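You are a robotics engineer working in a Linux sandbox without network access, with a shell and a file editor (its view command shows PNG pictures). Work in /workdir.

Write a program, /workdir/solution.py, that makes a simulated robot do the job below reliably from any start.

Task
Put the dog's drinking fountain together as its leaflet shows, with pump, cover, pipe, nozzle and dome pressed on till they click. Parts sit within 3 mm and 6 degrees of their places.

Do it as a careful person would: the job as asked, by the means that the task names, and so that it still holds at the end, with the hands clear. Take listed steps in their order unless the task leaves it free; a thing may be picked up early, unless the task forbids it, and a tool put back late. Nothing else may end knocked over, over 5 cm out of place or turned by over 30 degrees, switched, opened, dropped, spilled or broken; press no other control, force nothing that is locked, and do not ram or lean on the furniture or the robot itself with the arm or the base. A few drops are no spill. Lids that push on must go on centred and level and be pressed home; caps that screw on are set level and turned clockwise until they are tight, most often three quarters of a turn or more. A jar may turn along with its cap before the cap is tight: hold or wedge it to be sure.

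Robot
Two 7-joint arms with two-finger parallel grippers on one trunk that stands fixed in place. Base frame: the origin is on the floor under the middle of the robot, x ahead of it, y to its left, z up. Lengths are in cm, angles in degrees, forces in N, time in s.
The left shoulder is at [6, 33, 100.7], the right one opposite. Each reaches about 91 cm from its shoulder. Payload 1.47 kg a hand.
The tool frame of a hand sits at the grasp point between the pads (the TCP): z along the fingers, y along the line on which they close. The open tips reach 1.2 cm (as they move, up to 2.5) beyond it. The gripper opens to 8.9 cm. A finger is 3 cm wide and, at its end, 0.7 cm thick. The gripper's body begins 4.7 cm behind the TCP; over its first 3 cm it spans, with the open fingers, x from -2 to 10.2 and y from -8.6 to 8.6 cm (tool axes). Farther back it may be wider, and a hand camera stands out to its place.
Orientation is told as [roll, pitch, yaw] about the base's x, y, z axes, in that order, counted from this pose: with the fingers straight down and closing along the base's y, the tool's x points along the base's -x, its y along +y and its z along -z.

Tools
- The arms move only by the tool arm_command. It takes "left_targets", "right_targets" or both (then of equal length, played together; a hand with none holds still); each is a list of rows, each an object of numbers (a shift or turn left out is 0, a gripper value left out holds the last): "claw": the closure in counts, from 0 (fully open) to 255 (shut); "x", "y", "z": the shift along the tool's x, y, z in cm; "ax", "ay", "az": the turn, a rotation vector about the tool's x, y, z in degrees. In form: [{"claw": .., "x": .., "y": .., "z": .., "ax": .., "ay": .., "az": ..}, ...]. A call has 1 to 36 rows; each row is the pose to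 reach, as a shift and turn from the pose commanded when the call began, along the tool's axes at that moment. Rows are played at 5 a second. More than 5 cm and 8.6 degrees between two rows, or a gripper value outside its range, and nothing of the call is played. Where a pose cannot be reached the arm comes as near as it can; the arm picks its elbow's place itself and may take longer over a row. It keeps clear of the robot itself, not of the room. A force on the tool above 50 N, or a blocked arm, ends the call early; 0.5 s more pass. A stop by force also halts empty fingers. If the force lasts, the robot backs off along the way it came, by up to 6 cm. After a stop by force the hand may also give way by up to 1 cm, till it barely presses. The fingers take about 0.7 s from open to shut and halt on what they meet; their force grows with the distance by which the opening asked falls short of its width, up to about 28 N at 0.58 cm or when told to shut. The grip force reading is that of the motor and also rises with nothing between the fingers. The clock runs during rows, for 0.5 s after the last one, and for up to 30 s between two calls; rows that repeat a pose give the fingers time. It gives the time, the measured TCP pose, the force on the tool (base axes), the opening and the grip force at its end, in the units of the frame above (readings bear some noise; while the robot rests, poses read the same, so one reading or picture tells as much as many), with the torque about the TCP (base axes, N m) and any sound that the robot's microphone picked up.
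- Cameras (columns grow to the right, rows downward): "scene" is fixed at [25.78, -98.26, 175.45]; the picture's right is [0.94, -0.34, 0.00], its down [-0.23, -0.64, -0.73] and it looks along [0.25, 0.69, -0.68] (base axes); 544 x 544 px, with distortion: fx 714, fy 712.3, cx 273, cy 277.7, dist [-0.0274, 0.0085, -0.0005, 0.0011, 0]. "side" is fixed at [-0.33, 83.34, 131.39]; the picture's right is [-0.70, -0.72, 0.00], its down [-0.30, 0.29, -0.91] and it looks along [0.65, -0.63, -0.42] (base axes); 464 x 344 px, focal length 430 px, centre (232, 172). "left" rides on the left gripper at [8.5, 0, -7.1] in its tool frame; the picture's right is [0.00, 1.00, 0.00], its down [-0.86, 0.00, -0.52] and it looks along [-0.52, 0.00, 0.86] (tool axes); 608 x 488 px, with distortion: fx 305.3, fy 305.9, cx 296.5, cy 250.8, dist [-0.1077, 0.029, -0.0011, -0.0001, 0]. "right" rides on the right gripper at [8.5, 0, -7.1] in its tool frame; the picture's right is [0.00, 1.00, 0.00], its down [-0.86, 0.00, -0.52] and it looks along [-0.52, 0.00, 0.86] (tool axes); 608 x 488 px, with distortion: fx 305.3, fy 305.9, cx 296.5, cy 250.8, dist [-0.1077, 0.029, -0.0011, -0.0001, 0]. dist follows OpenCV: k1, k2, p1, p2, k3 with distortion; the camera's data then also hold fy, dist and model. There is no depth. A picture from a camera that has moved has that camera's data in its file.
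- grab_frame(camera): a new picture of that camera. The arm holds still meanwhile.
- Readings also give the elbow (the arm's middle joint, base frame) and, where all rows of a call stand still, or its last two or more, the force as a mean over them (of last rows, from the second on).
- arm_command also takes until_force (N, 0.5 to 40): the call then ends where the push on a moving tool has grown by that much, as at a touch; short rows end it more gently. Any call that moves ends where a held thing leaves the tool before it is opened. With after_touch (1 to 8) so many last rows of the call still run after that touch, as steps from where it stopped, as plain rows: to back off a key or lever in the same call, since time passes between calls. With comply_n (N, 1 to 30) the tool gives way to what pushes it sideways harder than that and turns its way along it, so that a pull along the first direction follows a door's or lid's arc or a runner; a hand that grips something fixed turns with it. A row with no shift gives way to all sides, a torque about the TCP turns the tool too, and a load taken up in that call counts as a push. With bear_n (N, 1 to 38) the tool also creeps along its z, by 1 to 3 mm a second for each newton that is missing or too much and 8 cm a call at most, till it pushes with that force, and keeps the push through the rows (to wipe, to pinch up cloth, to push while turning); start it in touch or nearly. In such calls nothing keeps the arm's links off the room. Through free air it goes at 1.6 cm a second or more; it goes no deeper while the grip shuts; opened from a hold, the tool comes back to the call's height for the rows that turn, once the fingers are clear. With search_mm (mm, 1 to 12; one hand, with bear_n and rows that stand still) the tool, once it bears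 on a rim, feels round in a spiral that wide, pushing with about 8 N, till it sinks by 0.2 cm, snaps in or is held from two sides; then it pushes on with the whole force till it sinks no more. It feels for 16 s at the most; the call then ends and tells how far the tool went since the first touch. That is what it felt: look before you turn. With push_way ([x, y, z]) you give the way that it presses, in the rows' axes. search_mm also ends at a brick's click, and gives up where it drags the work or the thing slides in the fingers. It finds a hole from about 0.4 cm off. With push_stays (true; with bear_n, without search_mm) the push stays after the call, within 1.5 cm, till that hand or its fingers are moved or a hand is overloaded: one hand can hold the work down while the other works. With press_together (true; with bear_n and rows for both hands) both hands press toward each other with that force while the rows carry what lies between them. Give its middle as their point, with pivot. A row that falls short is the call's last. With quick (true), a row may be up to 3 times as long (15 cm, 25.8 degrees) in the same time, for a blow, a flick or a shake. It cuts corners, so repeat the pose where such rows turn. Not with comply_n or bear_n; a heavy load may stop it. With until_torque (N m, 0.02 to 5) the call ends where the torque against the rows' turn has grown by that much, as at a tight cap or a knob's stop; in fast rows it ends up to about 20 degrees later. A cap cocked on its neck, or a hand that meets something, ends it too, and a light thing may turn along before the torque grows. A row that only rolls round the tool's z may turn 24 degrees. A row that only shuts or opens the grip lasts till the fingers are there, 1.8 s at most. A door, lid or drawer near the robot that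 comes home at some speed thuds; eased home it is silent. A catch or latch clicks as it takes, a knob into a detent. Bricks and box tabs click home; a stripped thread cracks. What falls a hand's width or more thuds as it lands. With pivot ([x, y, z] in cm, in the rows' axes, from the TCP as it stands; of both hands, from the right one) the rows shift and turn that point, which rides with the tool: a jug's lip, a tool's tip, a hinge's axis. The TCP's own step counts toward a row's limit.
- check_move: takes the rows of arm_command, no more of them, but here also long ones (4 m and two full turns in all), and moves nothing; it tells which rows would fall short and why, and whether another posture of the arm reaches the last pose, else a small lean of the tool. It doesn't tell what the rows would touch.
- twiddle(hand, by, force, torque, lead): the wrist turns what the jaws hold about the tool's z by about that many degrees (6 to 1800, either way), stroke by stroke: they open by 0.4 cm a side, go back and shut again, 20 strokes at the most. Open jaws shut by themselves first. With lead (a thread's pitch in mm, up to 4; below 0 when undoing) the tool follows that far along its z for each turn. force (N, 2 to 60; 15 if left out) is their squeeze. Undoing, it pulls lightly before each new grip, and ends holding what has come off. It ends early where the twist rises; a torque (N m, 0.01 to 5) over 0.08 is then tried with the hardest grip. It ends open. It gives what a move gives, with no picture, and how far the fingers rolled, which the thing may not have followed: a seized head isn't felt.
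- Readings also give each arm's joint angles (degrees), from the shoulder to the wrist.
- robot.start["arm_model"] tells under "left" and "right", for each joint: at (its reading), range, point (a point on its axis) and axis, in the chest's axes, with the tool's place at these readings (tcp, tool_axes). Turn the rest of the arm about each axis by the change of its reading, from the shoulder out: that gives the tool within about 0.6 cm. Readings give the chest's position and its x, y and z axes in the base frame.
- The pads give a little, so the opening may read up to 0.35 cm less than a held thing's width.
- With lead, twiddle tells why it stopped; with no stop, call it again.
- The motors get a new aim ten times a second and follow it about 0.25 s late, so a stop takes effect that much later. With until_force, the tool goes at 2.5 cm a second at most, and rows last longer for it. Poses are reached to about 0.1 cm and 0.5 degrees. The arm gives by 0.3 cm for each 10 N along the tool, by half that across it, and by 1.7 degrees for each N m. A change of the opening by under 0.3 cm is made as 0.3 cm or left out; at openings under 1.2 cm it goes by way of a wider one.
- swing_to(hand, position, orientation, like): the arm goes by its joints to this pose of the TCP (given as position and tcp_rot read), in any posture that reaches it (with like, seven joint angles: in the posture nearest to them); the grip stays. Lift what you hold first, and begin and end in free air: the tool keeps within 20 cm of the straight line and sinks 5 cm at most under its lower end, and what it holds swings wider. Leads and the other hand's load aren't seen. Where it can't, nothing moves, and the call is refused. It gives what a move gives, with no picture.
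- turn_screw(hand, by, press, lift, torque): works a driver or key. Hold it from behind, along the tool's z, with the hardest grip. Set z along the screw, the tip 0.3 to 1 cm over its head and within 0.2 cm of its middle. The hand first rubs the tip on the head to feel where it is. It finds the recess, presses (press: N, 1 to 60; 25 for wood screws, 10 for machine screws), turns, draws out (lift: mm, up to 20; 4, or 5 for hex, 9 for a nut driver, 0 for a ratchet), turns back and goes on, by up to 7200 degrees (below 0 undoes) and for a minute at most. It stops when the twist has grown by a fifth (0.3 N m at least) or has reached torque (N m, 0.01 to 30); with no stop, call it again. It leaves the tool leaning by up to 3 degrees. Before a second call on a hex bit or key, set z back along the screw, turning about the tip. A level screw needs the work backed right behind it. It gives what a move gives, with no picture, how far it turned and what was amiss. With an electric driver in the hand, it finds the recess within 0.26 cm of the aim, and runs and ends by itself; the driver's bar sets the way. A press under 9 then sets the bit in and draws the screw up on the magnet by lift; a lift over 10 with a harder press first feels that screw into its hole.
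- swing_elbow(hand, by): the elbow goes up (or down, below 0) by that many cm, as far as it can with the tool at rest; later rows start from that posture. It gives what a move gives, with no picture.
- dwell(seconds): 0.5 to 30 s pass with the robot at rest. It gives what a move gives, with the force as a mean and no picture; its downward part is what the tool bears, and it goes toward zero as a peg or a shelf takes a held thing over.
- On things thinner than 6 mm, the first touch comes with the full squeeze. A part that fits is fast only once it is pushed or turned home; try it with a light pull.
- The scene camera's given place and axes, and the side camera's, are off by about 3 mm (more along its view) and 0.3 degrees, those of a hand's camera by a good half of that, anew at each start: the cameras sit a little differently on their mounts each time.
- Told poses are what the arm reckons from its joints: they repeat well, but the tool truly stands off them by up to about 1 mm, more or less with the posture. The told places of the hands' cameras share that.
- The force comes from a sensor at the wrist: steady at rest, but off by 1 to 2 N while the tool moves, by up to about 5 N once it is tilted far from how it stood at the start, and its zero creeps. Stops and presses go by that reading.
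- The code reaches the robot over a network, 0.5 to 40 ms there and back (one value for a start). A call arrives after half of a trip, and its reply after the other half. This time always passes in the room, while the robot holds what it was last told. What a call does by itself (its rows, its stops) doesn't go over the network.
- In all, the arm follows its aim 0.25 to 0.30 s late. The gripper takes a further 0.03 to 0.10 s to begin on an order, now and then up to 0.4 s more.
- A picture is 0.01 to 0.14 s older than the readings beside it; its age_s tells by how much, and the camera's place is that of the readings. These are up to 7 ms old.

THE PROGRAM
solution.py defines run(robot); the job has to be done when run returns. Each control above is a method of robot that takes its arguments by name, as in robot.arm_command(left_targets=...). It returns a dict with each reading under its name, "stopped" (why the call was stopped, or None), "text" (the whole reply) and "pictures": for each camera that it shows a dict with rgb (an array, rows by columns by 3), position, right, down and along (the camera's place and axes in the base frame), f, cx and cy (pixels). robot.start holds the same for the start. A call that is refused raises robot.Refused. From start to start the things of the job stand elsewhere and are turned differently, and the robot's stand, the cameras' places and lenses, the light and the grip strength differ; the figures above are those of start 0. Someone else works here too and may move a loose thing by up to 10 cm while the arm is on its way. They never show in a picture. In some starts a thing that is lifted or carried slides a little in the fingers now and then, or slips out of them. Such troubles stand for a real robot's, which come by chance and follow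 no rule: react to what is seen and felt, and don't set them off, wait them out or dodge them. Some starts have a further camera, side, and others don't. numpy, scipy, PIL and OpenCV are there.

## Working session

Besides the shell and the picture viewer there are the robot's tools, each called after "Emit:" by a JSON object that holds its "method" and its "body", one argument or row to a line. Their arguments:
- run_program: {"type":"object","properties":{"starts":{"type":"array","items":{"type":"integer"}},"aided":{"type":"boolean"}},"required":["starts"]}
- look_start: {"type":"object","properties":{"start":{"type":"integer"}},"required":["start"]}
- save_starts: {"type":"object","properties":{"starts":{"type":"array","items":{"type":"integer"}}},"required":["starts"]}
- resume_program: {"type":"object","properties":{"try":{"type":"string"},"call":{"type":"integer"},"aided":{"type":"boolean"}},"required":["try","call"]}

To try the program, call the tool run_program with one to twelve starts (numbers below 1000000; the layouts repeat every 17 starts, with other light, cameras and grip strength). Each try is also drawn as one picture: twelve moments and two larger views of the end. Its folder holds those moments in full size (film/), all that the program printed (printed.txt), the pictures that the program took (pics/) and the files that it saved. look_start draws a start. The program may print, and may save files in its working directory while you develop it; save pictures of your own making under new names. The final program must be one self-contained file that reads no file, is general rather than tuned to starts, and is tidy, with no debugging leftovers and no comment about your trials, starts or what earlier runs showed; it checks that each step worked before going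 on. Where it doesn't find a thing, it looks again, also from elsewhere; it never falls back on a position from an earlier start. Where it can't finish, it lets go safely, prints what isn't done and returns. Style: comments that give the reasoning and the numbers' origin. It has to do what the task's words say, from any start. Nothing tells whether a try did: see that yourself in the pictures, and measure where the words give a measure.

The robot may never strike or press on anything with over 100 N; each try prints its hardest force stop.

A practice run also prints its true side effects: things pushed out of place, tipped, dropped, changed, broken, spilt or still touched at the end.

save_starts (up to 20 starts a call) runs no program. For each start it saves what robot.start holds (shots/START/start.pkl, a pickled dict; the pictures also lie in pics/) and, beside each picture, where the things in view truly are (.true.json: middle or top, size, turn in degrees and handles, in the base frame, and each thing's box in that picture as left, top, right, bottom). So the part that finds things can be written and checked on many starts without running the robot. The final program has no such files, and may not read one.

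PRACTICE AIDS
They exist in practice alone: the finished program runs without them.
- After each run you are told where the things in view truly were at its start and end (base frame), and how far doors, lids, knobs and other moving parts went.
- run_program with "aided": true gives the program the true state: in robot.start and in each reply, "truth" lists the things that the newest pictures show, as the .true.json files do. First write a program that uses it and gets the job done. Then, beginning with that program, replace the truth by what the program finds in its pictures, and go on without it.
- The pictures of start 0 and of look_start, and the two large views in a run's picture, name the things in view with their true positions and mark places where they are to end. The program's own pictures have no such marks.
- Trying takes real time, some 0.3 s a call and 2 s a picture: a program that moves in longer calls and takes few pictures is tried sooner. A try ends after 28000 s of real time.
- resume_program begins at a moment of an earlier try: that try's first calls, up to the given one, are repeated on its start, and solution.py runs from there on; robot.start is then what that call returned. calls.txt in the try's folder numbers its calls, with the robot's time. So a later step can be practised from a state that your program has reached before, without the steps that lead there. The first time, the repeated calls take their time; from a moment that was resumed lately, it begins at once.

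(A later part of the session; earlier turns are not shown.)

```bash
cd /workdir; cat src/d_scene.py
```

```text
# ---------------------------------------------------------------------------------------------
# What is known of the table and the things on it.
# ---------------------------------------------------------------------------------------------

CELL = 0.25
GRID = np.moveaxis(np.mgrid[25:120:CELL, -90:90:CELL], 0, -1)   # the map: all that the arms reach
# A true match scores 0.5 to 0.9 from nearby and a chance match up to 0.4. So a new thing has to do well,
# while one that is expected only has to do fairly.
SURE, FAIR = 0.45, 0.3


def cells(points):
    index = np.round((points[..., :2] - GRID[0, 0]) / CELL).astype(int)
    return tuple(np.moveaxis(np.clip(index, 0, np.array(GRID.shape[:2]) - 1), -1, 0))


def cover(points):
    """The map cells within the outline of some points."""
    corners = cv2.convexHull(np.stack(cells(points)[::-1], 1).astype(np.int32))
    return cv2.fillConvexPoly(np.zeros(GRID.shape[:2], np.uint8), corners, 1) > 0


def room_in(mask):
    """For each map cell of a mask, the distance to the mask's border."""
    return cv2.distanceTransform(mask.astype(np.uint8), cv2.DIST_L2, cv2.DIST_MASK_PRECISE) * CELL


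def wide_part(mask, radius):
    """What a disc of that radius can sweep within a mask."""
    return room_in(room_in(mask) < radius) < radius


def widened(heights, margin):
    return cv2.dilate(heights, cv2.getStructuringElement(cv2.MORPH_ELLIPSE, (2 * round(margin / CELL) + 1,) * 2))


def resting(kind, lean):
    """The pose of a kind that rests at height 0 with its middle over the origin and its axis leaning to +x."""
    pose = turn(Y * lean) @ shift(*-kind.body.middle)
    return raised(pose, -carry(pose, kind.body.corners)[:, 2].min())


def lean_of(thing):
    return angle_between(thing.axis, Z)


def is_lying(thing):
    return 25 < lean_of(thing) < 155


def facing_skin(picture, body, pose):
    """Some points on the side of a body that is turned to the camera."""
    eye, skin, normals = carry(inverse(pose), picture.eye), body.skin[:300], body.normals[:300]
    return carry(pose, skin[(unit(eye - skin) * normals).sum(1) > 0.35])


def rate(thing, pictures, others=()):
    """How well the pictures bear a thing out (0 to about 0.8), and the most of it that one could show."""
    scores, shares = [], []
    for picture in pictures:
        sight = Sight(picture, thing.kind.body, thing.pose, others)
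        skin = facing_skin(picture, thing.kind.body, thing.pose)
        pixels = picture.project(skin[picture.shows(skin, others)])
        seen = picture.sample(picture.open_view, pixels).sum()
        painted = picture.sample(picture.colours[thing.kind.colour], pixels).sum() / seen if seen > 3 else 1.0
        # Bores and shade hide up to 40 % of a part's paint.
        scores.append(sight.match(thing.pose, np.zeros((1, 3)), 0.6)[0] * min(1, painted / 0.6) / thing.kind.clarity)
        shares.append(sight.share)
    return np.average(scores, weights=np.square(shares) + 1e-6), max(shares)


def hold_in(picture, load):
    """The part in the fingers as a picture shows it, with its pose in the tool frame."""
    body, tool = load.kind.body, picture.tool
    if load.kind is FOAM:
        tool = tool @ np.diag([1, min(1, (picture.opening + 0.1) / width_of(FOAM)), 1, 1])     # squeezed oval
    pose = tool @ load.pose
    # Where it shows as expected, its distance is known better from how it was taken than from its size,
    # and so is the lean of a small part: 1 degree moves its edges by less than a pixel.
    kept, free = (Thing(load.kind, refine([(body, pose)], [picture], [0.1, 0.1, 0, lean, lean, lean],
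                                          axes=picture.axes.T) @ pose) for lean in (1.0 * (body.reach > 4), 2.0))
    kept.score = rate(kept, [picture])[0]
    trials = [kept]
    if kept.score < FAIR or length(kept.middle - carry(pose, body.middle)) > 0.15 or gap(free.pose, pose)[1] > 4:
        # It has slid between the pads, or swung about them.
        tip = tool @ shift(0, 0, 1.7)
        for angle in range(-24, 25, 8):
            slid = tip @ turn(Y * angle) @ inverse(tip) @ pose
            slid = align([(body, slid)], [picture], lattice(1.0, 0.08, tool[:3, 0], tool[:3, 2])) @ slid
            slid = refine([(body, slid)], [picture], [0.2, 0.05, 0.2, 1, 5, 1], axes=tool[:3, :3]) @ slid
            trials.append(Thing(load.kind, slid, rate(Thing(load.kind, slid), [picture])[0] - 0.05))
    best = max(trials, key=lambda thing: thing.score)
    return Thing(load.kind, inverse(tool) @ best.pose, best.score)


def guesses(kind, lean, picture, area, level):
    """Tries a kind in every turn at every place where the picture shows its colour."""
    body = kind.body
    period = kind.repeat if lean % 180 == 0 else 180 if kind.reversible else 360
    # The turns are so close that no point of it is more than 0.35 cm from where it is in one of them.
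    count = max(1, int(np.ceil(np.radians(period) * body.reach / 0.7)))
    poses = [turn(Z * period * k / count) @ resting(kind, lean) for k in range(count)]
    pixel = (picture.eye[2] - level) / picture.focal[0]
    painted = picture.colours[kind.colour] * picture.spare
    solid = np.maximum(painted, 0.8 * (picture.open_view - picture.colours["table"]) * picture.spare)

    stride = 2 if body.radius > 5 else 1
    places = GRID[::stride, ::stride][area[::stride, ::stride]]
    places = np.c_[places, np.full(len(places), level)]
    nearby = cv2.blur(painted, (int(2 * body.radius / pixel) + 1,) * 2)
    places = places[picture.sample(nearby, picture.project(places + carry(poses[0], body.middle))) > 0.15]

    # First by outline, which is cheap: filled inside and clear around. Within a tile a thing looks the same.
    tiles = np.unique(np.floor(places[:, :2] / (6 * stride)), axis=0, return_inverse=True)[1].ravel()
    trials = []
    for tile in np.unique(tiles):
        centre = places[tiles == tile].mean(0)
        shifts = places[tiles == tile] - centre
        moves = picture.project(centre + carry(poses[0], body.middle) + shifts)
        moves = (moves - moves.mean(0))[:, None]
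        for pose in poses:
            pose = shift(*centre) @ pose
            inside = picture.project(facing_skin(picture, body, pose))
            rim = cv2.convexHull(picture.project(carry(pose, body.corners[::3])).astype(np.float32))[:, 0]
            rim = rim + unit(rim - rim.mean(0)) * 0.7 / pixel
            filled = picture.sample(solid, inside[:30] + moves).mean(1)
            fit = np.where(filled > 0.65, filled - 0.3 * picture.sample(solid, rim[::2] + moves).mean(1), 0)
            if fit.max() > 0:
                trials.append((fit.max(), pose, shifts[fit > fit.max() - 0.15]))

    # Then by edges. An outline says less of a small thing, so more of its trials go on.
    for _, pose, shifts in sorted(trials, key=lambda trial: -trial[0])[:int(4 + 500 / body.reach ** 2)]:
        sight = Sight(picture, body, pose)
        scores = sight.match(pose, shifts, max(0.6, round(0.3 * stride / pixel) / 2)) * min(1, 1.5 * sight.share)
        yield Thing(kind, shift(*shifts[scores.argmax()]) @ pose, scores.max())


class Scene:
    def __init__(self, level):
        self.level = level                              # the table's height
        self.loose = []                                 # things that lie about
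        self.stack = []                                 # the basin and what has been fitted, in order
        self.leads = {}                                 # for a missing kind, the places worth a closer look
        self.bare = np.zeros(GRID.shape[:2], bool)      # where the table's top has been seen, or a part on it

    def of_kind(self, kind):
        return [thing for thing in self.loose if thing.kind is kind]

    def bodies(self, without=()):
        return [(thing.kind.body, thing.pose) for thing in self.stack + self.loose if thing not in without]

    def map_table(self, pictures):
        points = np.dstack([GRID, np.full(self.bare.shape, self.level)])
        for picture in pictures:
            plain = picture.colours["table"] * (length(picture.edge_field(1.0)) < 0.45)
            self.bare |= wide_part(picture.sample(plain, picture.project(points)) > 0.9, 1.5)

    def top(self):
        """The table's extent. Floor and paper can have its colour, but an edge parts them from it."""
        pieces, _ = ndimage.label(wide_part(self.bare, 1.5))
        return cover(GRID[pieces == pieces[cells(self.stack[0].middle)] if self.stack else pieces > 0])

    def foreign(self, radius=2.0):
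        """Where something wide stands that is no known part (the leaflet, a plant), or nothing was seen.

        A patch that the table's top surrounds is shade or a part, unless it is wider than those are.
        """
        unknown = wide_part(np.maximum.accumulate(self.top(), 0) & ~self.bare, radius)
        pieces, _ = ndimage.label(unknown)
        return unknown & np.isin(pieces, pieces[-1]) | wide_part(unknown, 6)

    def heights(self, things, with_foreign=False):
        """The height of what stands on each map cell, widened by a cell; 0 where nothing does."""
        heights = np.zeros(self.bare.shape, np.float32)
        if with_foreign and self.stack:
            # The leaflet leans back by 26 degrees and is 28 cm high; 15 degrees are counted on.
            foreign = self.foreign()
            heights[:] = foreign * (self.level + np.minimum(4 + np.cumsum(foreign, 0) * CELL * 3.7, 28))
        for thing in things:
            points = carry(thing.pose, np.r_[thing.kind.body.skin, thing.kind.body.corners])
            np.maximum.at(heights, cells(points), points[:, 2])
        return widened(heights, CELL)

    def account(self, pictures):
        """Marks what the known things explain, so that nothing else is seen into it."""
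        for picture in pictures:
            claimed = np.zeros(picture.spare.shape, np.uint8)
            for thing in self.stack + self.loose:
                mask = picture.silhouette(thing.kind.body, thing.pose)
                if thing.kind not in (BASIN, STAND):
                    claimed |= mask
                elif mask.any():
                    # Other things may rest on these, so only their edges are theirs.
                    points = Sight(picture, thing.kind.body, thing.pose).points
                    for pixel in picture.project(carry(thing.pose, points[length(points[:, :2]) > 1])):
                        cv2.circle(claimed, pixel.round().astype(int), 2, 1, -1)
            picture.spare = 1 - cv2.dilate(claimed, np.ones((3, 3))).astype(np.float32)

    def settle(self, thing, pictures, height=0.4):
        """Fits a roughly placed thing to the pictures and gives its score; None if they can't show it."""
        others = self.bodies(without=[thing] + self.of_kind(STAND))
        lean = 8 if is_lying(thing) and height else 0
        freedom = [1, 1, height, lean, lean, 20 if is_lying(thing) or thing.kind.repeat else 0]
        thing.pose = refine([(thing.kind.body, thing.pose)], pictures, freedom, others, (4, 2.5, 2)) @ thing.pose
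        thing.score, share = rate(thing, pictures, others)
        return thing.score if share > 0.5 else None

    def rested(self, thing):
        """A thing's pose when it is let down on what lies under it: a picture tells its height and lean poorly."""
        pose = thing.pose
        for lean in thing.kind.leans:
            if abs(lean - lean_of(thing)) < 6.5:
                level = turn(np.cross(Z, heading(bearing(thing.axis))) * (lean - lean_of(thing)))
                pose = shift(*thing.middle) @ level @ shift(*-thing.middle) @ thing.pose
        points = carry(pose, thing.kind.body.corners)
        foot = points[:, 2].min()
        floors = self.heights([other for other in self.stack + self.of_kind(STAND) if other is not thing])
        under = np.maximum(floors[cells(points[points[:, 2] < foot + 0.3])], self.level)
        under = under[np.abs(under - foot) < 1.5]
        return raised(pose, np.median(under) - foot if len(under) else 0)

    def confirm(self, thing, picture, closely=False):
        """Fits a known thing to a new picture. False if that shows that the thing isn't there."""
        kind, first, trials = thing.kind, thing.pose, []
        poses = [first]
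        if closely and is_lying(thing):
            # From afar the two ends of a small thing look alike, and so do its ways of leaning.
            spot = shift(*thing.middle[:2], carry(first, kind.body.corners)[:, 2].min())
            poses += [spot @ turn(Z * (bearing(thing.axis) + half)) @ resting(kind, lean)
                      for half in (0, 180)[:2 - kind.reversible] for lean in (65, *kind.leans)]
        for thing.pose in poses:
            pose = self.rested(thing)
            others = self.bodies(without=[thing] + self.of_kind(STAND))
            thing.pose = align([(kind.body, pose)], [picture], lattice(1.0, 0.12, X, Y), others) @ pose
            if is_lying(thing):
                self.settle(thing, [picture], height=0.2)
            thing.pose = self.rested(thing)
            trials.append((self.settle(thing, [picture], height=0), thing.pose))
        score, pose = max(trials, key=lambda trial: trial[0] or 0)
        thing.pose = pose if score and score > FAIR else first
        return score is None or score > FAIR

    def locate_stack(self, pictures):
        """Fits the fountain to the pictures as one body. False if they don't show it."""
        basin = self.stack[0]
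        for span, step, blur in ((1.0, 0.12, 1.5), (12, 0.3, 3.0)):
            motion = align([(BASIN.body, basin.pose)], pictures, lattice(span, step, X, Y), self.bodies([basin]), blur)
            motion = refine([(BASIN.body, motion @ basin.pose)], pictures, [0.5, 0.5, 0, 0, 0, 0],
                            [(thing.kind.body, motion @ thing.pose) for thing in self.stack[1:]]) @ motion
            basin.score, share = rate(Thing(BASIN, motion @ basin.pose), pictures,
                                      [(thing.kind.body, motion @ thing.pose) for thing in self.stack[1:]])
            if basin.score > FAIR:
                break
        else:
            return False
        # The next part goes on the last ones, so they have the last word. The holder may have turned.
        guides = [thing for thing in self.stack if thing.kind is PIPE or thing in self.stack[-2:]]
        guides = guides[len(guides) > 1 and guides[0] is basin:]
        motion = refine([(thing.kind.body, motion @ thing.pose) for thing in guides], pictures,
                        [0.1, 0.1, 0, 0, 0, 5 * any(thing.kind is HOLDER for thing in guides)],
                        [(thing.kind.body, motion @ thing.pose) for thing in self.stack if thing not in guides]) @ motion
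        for thing in self.stack:
            thing.pose = motion @ thing.pose
        return True

    def clashes(self, thing):
        """Whether a thing would take up the room of a known one."""
        for other in self.stack + self.loose:
            if other.kind is BASIN:
                if apart(thing.middle, other.middle) < 2.5:
                    return True
            elif STAND not in (thing.kind, other.kind) and length(thing.middle - other.middle) < 2:
                return True
        return False

    def lose(self, thing):
        (self.loose if thing in self.loose else self.stack).remove(thing)
        self.leads[thing.kind] = [thing.middle]

    def search(self, kind, pictures):
        """Looks for one more thing of a kind, first in the posture in which it usually rests."""
        leans = [90, 0] if kind is NOZZLE else [0] + [90] * bool(kind.leans)
        leans += [180] * (not kind.reversible and kind not in (BASIN, STAND))
        area = (room_in(self.top()) > 0.5) & (room_in(~self.foreign(kind.body.radius + 2)) > 1)
        area &= apart(np.abs(GRID), SHOULDER) < 88
        self.account(pictures)
        found, doubtful = [], []
        for lean in leans:
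            trials = [(guess, picture) for picture in pictures
                      for guess in guesses(kind, lean, picture, area, self.level) if not self.clashes(guess)]
            trials.sort(key=lambda trial: -trial[0].score)
            if kind is PIPE and lean == 0:
                trials[:0] = [(Thing(PIPE, raised(stand.pose, STAND_TOP)), pictures[-1]) for stand in self.of_kind(STAND)]
            for guess, picture in trials[:8]:
                if self.settle(guess, [picture]):
                    doubtful.append((guess.score * (1.5 if lean == leans[0] else 1), guess.middle))
                    if (self.settle(guess, pictures) or 0) > SURE:
                        found.append(guess)
            if any(thing.score > SURE + 0.1 for thing in found):
                break
        for picture in pictures:
            picture.spare = np.ones_like(picture.spare)
        if not found:
            leads = self.leads.setdefault(kind, [])
            for score, place in sorted(doubtful, key=lambda entry: -entry[0]):
                if score > FAIR and len(leads) < 4 and all(apart(place, lead) > 8 for lead in leads):
                    leads.append(place)
            return None
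        best = max(found, key=lambda thing: thing.score)
        best.pose = self.rested(best)
        self.settle(best, pictures, height=0)
        (self.stack if kind is BASIN else self.loose).append(best)
        self.bare |= room_in(~cover(carry(best.pose, kind.body.corners))) < 1
        return best
```

```bash
cd /workdir; cat src/f_plan.py
```

```text
# ---------------------------------------------------------------------------------------------
# Planning: which arm takes a part, how, and whether it is set down on the way.
# All approaches are vertical, so a hand that is clear of the height map has a clear way there.
# ---------------------------------------------------------------------------------------------

PICK_GAP, RELEASE_GAP = 1.5, 1.1    # how much wider than a part the fingers are as they come and as they go
LIFT = 5.0                          # the straight way up from the table: enough to draw the pipe off its peg
TURNS = np.array([turn(Z * angle) for angle in range(0, 360, 15)])
# The underside of the wrist, a ball of 6 cm, with 1 cm to spare.
WRIST = np.array([(x, y, -np.sqrt(49 - x * x - y * y)) for x, y, _ in lattice(6, 2, X, Y) if x * x + y * y < 49])


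def pad_outline(tool, opening):
    """Points round the pad, brought into the plane midway between the fingers."""
    x, z = PAD.solids[0].outline.walk(0.05)[0].T
    return carry(tool, np.c_[x, 0 * x, z + tip_of(opening)])


def lowered_to(height, tool, opening):
    return raised(tool, height - pad_outline(tool, opening)[:, 2].min())


def hold_of(pad, lines, bottom, top):
    """The pads touch along upright lines; the length of the shortest."""
    spans = [np.clip(pad[np.abs(pad[:, 0] - x) < 0.04, 2], bottom, top) for x in lines]
    return min(np.ptp(span) if len(span) else 0 for span in spans)


def wall_grasps(kind):
    """Across a round wall, at any angle to the axis that the part's ways of resting call for."""
    (_, bottom, top), width = kind.wall, width_of(kind)
    tilts = [10, 19, 27, 33, 40, 50, 60] + [75, 90, 110, 130] * bool(kind.leans)
    for tilt, ahead, depth in product([0, *tilts, *np.negative(tilts)], (0, 0.25, 0.5, 0.9), (0.75, 1.15, 1.6, 2.2, 3)):
        tool = shift(ahead * np.sign(tilt), 0, 0) @ leaning(0, tilt) @ shift(0, 0, -tip_of(width))
        tool = lowered_to(top - depth, tool, width)
        # The part may turn out to stand 0.3 cm off, either way.
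        hold = hold_of(pad_outline(tool, width), (-0.3, 0.3), bottom, top)
        if hold > 0.45 and (tilt or not ahead):
            yield tool, 0.6 / hold


def filter_grasps():
    top, width = FILTER.body.height, width_of(FILTER)
    for side, azimuth in product((1, -1), (0, 180)):
        # Square on. A pad over the notch would wedge in it, so the pads lie beside it, and their
        # inner corners have to be on the filter, or its arc is squeezed out from under them.
        for tilt, depth in product((0, 8, 13, 20, 35), (0.7, 0.95, 1.12, 1.45)):
            tool = lowered_to(top - depth, leaning(azimuth, tilt), width)
            pad = pad_outline(tool, width)
            corners = carry(tool, np.array([[x, 0, tip_of(width) - PAD_CORNER] for x in (-1.05, 1.05)]))
            if corners[np.argmin(side * corners[:, 0]), 2] < top - 0.13:
                inner = (side * pad[pad[:, 2] < top, 0]).min()
                yield shift(side * (1.55 - inner), 0.3 + width / 2, 0) @ tool, 0.5 / depth + tilt / 60
        # Aslant, from the arc to a corner of the notch: to fetch one that lies far off and broadside on.
        for slant, tilt in product((30, 45), (25, 35, 45)):
            corner = carry(turn(Z * -side * slant), np.array([-side * 1.57, 0.3, 0]))
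            tool = lowered_to(0.25, leaning(azimuth, tilt), 5.4 - corner[1])
            pad = pad_outline(tool, 5.4 - corner[1])
            aside = -corner[0] - side * (side * pad[pad[:, 2] < top, 0]).max()
            if hold_of(pad + aside * X, (0, corner[0]), 0, top) > 0.6:
                yield turn(Z * side * slant) @ shift(aside, (5.4 + corner[1]) / 2, 0) @ tool, 2.0


@cache
def grasps(kind):
    """Tool poses in a part's own frame, and for each a cost that grows as the hold gets shorter."""
    return tuple(np.array(column) for column in zip(*(wall_grasps(kind) if kind.wall else filter_grasps())))


@cache
def hand_skin(width, spread):
    """Points all over a hand that is to close on `width`, and the height each has to keep over what lies below."""
    points, margins = [], []
    for body, pose in hand_bodies(width + spread) + [(FLANGE, np.eye(4))]:
        if body is PAD:
            # The tips swing forward as the fingers close.
            cloud, spacing = carry(raised(pose, tip_of(width) - tip_of(width + spread)), body.corners), 0.3
        else:
            cloud, spacing = carry(pose, np.r_[body.corners, body.skin]), 2.0 if body is FLANGE else 1.2
        points.append(cloud[np.unique(np.round(cloud / spacing), axis=0, return_index=True)[1]])
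        margins += [0.2 if body is PAD else 0.6] * len(points[-1])
    return np.concatenate(points), np.array(margins)


class Room:
    """What a hand has to keep clear of. It may come close to the `near` things; others cost extra."""
    BERTHS = ((0.6, 0.8), (1.2, 0.4), (2.0, 0.2))   # a sideways distance, and the cost of going nearer

    def __init__(self, scene, near, without=()):
        others = scene.heights([t for t in scene.stack + scene.loose if t not in [*near, *without]], with_foreign=True)
        self.heights = np.maximum(np.maximum(others, scene.heights(near)), scene.level)
        self.berths = [(widened(others, distance), cost) for distance, cost in self.BERTHS]

    def shortfall(self, tools, fingers):
        """How much higher the hand would have to be."""
        skin, margins = hand_skin(*fingers)
        points = carry(tools, skin)
        return (self.heights[cells(points)] + margins - points[..., 2]).max(-1)

    def cost(self, tools, fingers, slack):
        cost = np.where(self.shortfall(tools, fingers) <= slack, 0, np.inf)
        points = carry(tools[cost == 0], hand_skin(*fingers)[0][::2])
        below = cells(points)
        cost[cost == 0] = sum(extra * (heights[below] > points[..., 2]).any(1) for heights, extra in self.berths)
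        return cost

    def wrist_cost(self, wrists):
        points = wrists[..., None, :] + WRIST
        return np.where((self.heights[cells(points)] < points[..., 2]).all(-1), 0, np.inf)


@dataclass
class Site:
    """The poses in which a part is or may be put, and how the hand has to come and go there."""
    room: Room
    poses: np.ndarray
    fingers: tuple          # the width that they close on, and how much wider they open
    lift: float = LIFT      # the height of the vertical approach
    slack: float = 0.0      # how much higher the hand may stop
    is_seat: bool = False


class Planner:
    DETOUR = 1.0    # the cost of setting a part down on the way
    EASY = 2.2      # a direct way that costs less is taken without looking for others

    def __init__(self, arms, scene):
        self.arms, self.scene = arms, scene
        self.failed = []    # arms with tool poses that they could not reach

    def effort(self, arm, tools, lift, reserve):
        """An upright hand near the middle of its range sees best and reaches most truly.

        With a `reserve` of 1 the limits leave room for what only shows once the part is in the hand;
        below 0 they eat into the margins, as a last resort.
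        """
        tilt = np.degrees(np.arccos(np.clip(-tools[..., 2, 2], -1, 1)))
        twist, stretch, above = np.abs(arm.twist(tools)), arm.stretch(tools), arm.stretch(raised(tools, lift))
        cost = (tilt / 50 + np.maximum(tilt - 35, 0) / 25 + twist / 400 + np.maximum(twist - 135, 0) / 50
                + np.maximum(np.maximum(stretch, above) - 61.5, 0) / 5 + np.maximum(32 - stretch, 0) / 10
                + np.maximum(-tools[..., 2, 0], 0))     # the camera hangs under the hand
        possible = ((tilt < 68 - 6 * reserve) & (twist < 168 - 6 * reserve) & (stretch > 22)
                    & (np.maximum(stretch + 0.5, above) < STRAIGHT - 0.2 - 0.7 * reserve))
        for pose in (pose for other, pose in self.failed if other is arm):
            possible &= (length(place_of(tools) - place_of(pose)) > 3) | (
                np.abs(tools[..., :3, :3] - pose[:3, :3]).max((-1, -2)) > 0.22)
        return np.where(possible, cost, np.inf)

    def ways(self, site, tools, reserve=1):
        """For each arm and grasp, the least cost of working at a site, and the part's pose for it."""
        hands = site.poses[:, None] @ tools
        costs = np.array([self.effort(arm, hands, site.lift, reserve) + site.room.wrist_cost(arm.wrist(hands))
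                          for arm in self.arms])
        for k in range(len(hands)):
            possible = np.isfinite(costs[:, k]).any(0)
            costs[:, k, possible] += site.room.cost(hands[k, possible], site.fingers, site.slack + 0.3 * (1 - reserve))
        return costs.min(1), site.poses[costs.argmin(1)]

    def site_of(self, thing):
        kind, pose = thing.kind, thing.pose
        if is_lying(thing):
            # Rolled so that in one of the turns the fingers close level.
            pose = shift(*place_of(pose)) @ turn(Z * bearing(thing.axis)) @ turn(Y * lean_of(thing))
        poses = pose @ (TURNS if kind.wall else TURNS[:1])
        if kind.reversible and is_lying(thing):
            poses = np.r_[poses, poses @ shift(0, 0, kind.body.height) @ turn(Y * 180)]
        return Site(Room(self.scene, [thing] + self.scene.stack[1:]), poses, (width_of(kind), PICK_GAP))

    def seat(self, kind):
        stack = self.scene.stack
        poses = raised(stack[0].pose, kind.seat) @ TURNS
        if kind is FILTER and stack[-1].kind is HOLDER:
            poses = raised(stack[-1].pose, FILTER.seat - HOLDER.seat) @ TURNS[::12]
        elif kind is FILTER:
            poses = stack[-1].pose @ TURNS[12:13]
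        lift = max(thing.kind.seat + thing.kind.body.height for thing in stack) + 1.2 - kind.seat
        return Site(Room(self.scene, stack[1:]), poses, (width_of(kind), RELEASE_GAP), lift, kind.drop, True)

    def stops(self, kind, lying, without=()):
        """For each of up to six free spots, at best such as both arms reach easily: its sites, upright first."""
        scene, room = self.scene, Room(self.scene, [], without)
        free = room_in(scene.top() & (room.heights <= scene.level + 0.01))
        farther = np.max([apart(GRID, arm.shoulder) for arm in self.arms], 0)
        merit = np.where(free > kind.body.reach + 2, np.minimum(free, kind.body.reach + 6) - 0.15 * farther, -np.inf)
        # The heading of a filter, or of a part on its side, decides how it can be taken up again.
        groups = [TURNS @ resting(kind, 0)] if kind.wall else list(TURNS[:, None] @ resting(kind, 0))
        groups += [turned @ resting(kind, 90) @ TURNS[::12] for turned in TURNS[::2] if lying and kind.leans]
        for _ in range(6):
            if np.isinf(merit.max()):
                return
            spot = GRID[np.unravel_index(merit.argmax(), merit.shape)]
            merit[apart(GRID, spot) < 9] = -np.inf
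            yield [Site(room, shift(*spot, scene.level) @ poses, (width_of(kind), PICK_GAP)) for poses in groups]

    def route(self, thing):
        """The first leg of the cheapest way to the seat: the arm, the thing's pose and grasp, and where it goes."""
        tools, holds = grasps(thing.kind)
        seat = self.seat(thing.kind)
        (here, poses), there = self.ways(self.site_of(thing), tools), self.ways(seat, tools)[0]
        if np.isinf(here.min()):
            here, poses = self.ways(self.site_of(thing), tools, reserve=-0.8)
        options = [(here + holds + there, seat)]
        if options[0][0].min() > self.EASY:
            for sites in self.stops(thing.kind, lean_of(thing) > 25, without=[thing]):
                stays = [self.ways(site, tools)[0] for site in sites]
                onwards = [self.DETOUR + (stay + holds + there).min() for stay in stays]
                for site, stay, onward in zip(sites, stays, onwards):
                    by_upright = self.DETOUR + (stay + holds + stays[0]).min() + onwards[0]
                    options.append((here + holds + stay + min(onward, by_upright), site))
        costs, site = min(options, key=lambda option: option[0].min())
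        if np.isinf(costs.min()):
            raise Trouble("there is no way to bring it to its place")
        arm, grasp = np.unravel_index(costs.argmin(), costs.shape)
        return self.arms[arm], poses[arm, grasp], tools[grasp], site

    def placing(self, arm, held, sites):
        """The best of the sites for a part that is held in this way, and the part's pose there."""
        index = self.arms.index(arm)
        options = [(costs[index, 0], site, poses[index, 0]) for site in sites
                   for costs, poses in [self.ways(site, inverse(held)[None], reserve=0)]]
        cost, site, pose = min(options, key=lambda option: option[0], default=(np.inf, None, None))
        if np.isinf(cost):
            raise Trouble("there is no way to put it down as it is held")
        return site, pose

    def pressing(self, point, opening, preferred):
        """An arm and a tool pose with the lowest corners of the fingertips on a point of the fountain."""
        tools = [leaning(0, tilt) for tilt in (0, 8, 16, 24, 32)]
        pads = [pad_outline(tool, opening) for tool in tools]
        tools = np.array([shift(*-pad[pad[:, 2] < pad[:, 2].min() + 0.01].mean(0)) @ tool for tool, pad in zip(tools, pads)])
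        # The tips are meant to touch, so their margin is given up.
        site = Site(Room(self.scene, self.scene.stack[1:]), shift(*point) @ TURNS, (opening, 0), lift=3, slack=0.35)
        costs, poses = self.ways(site, tools)
        costs += [[0 if arm is preferred else 0.35] for arm in self.arms]
        if np.isinf(costs.min()):
            raise Trouble("there is no way to press it home")
        arm, index = np.unravel_index(costs.argmin(), costs.shape)
        return self.arms[arm], poses[arm, index] @ tools[index]
```

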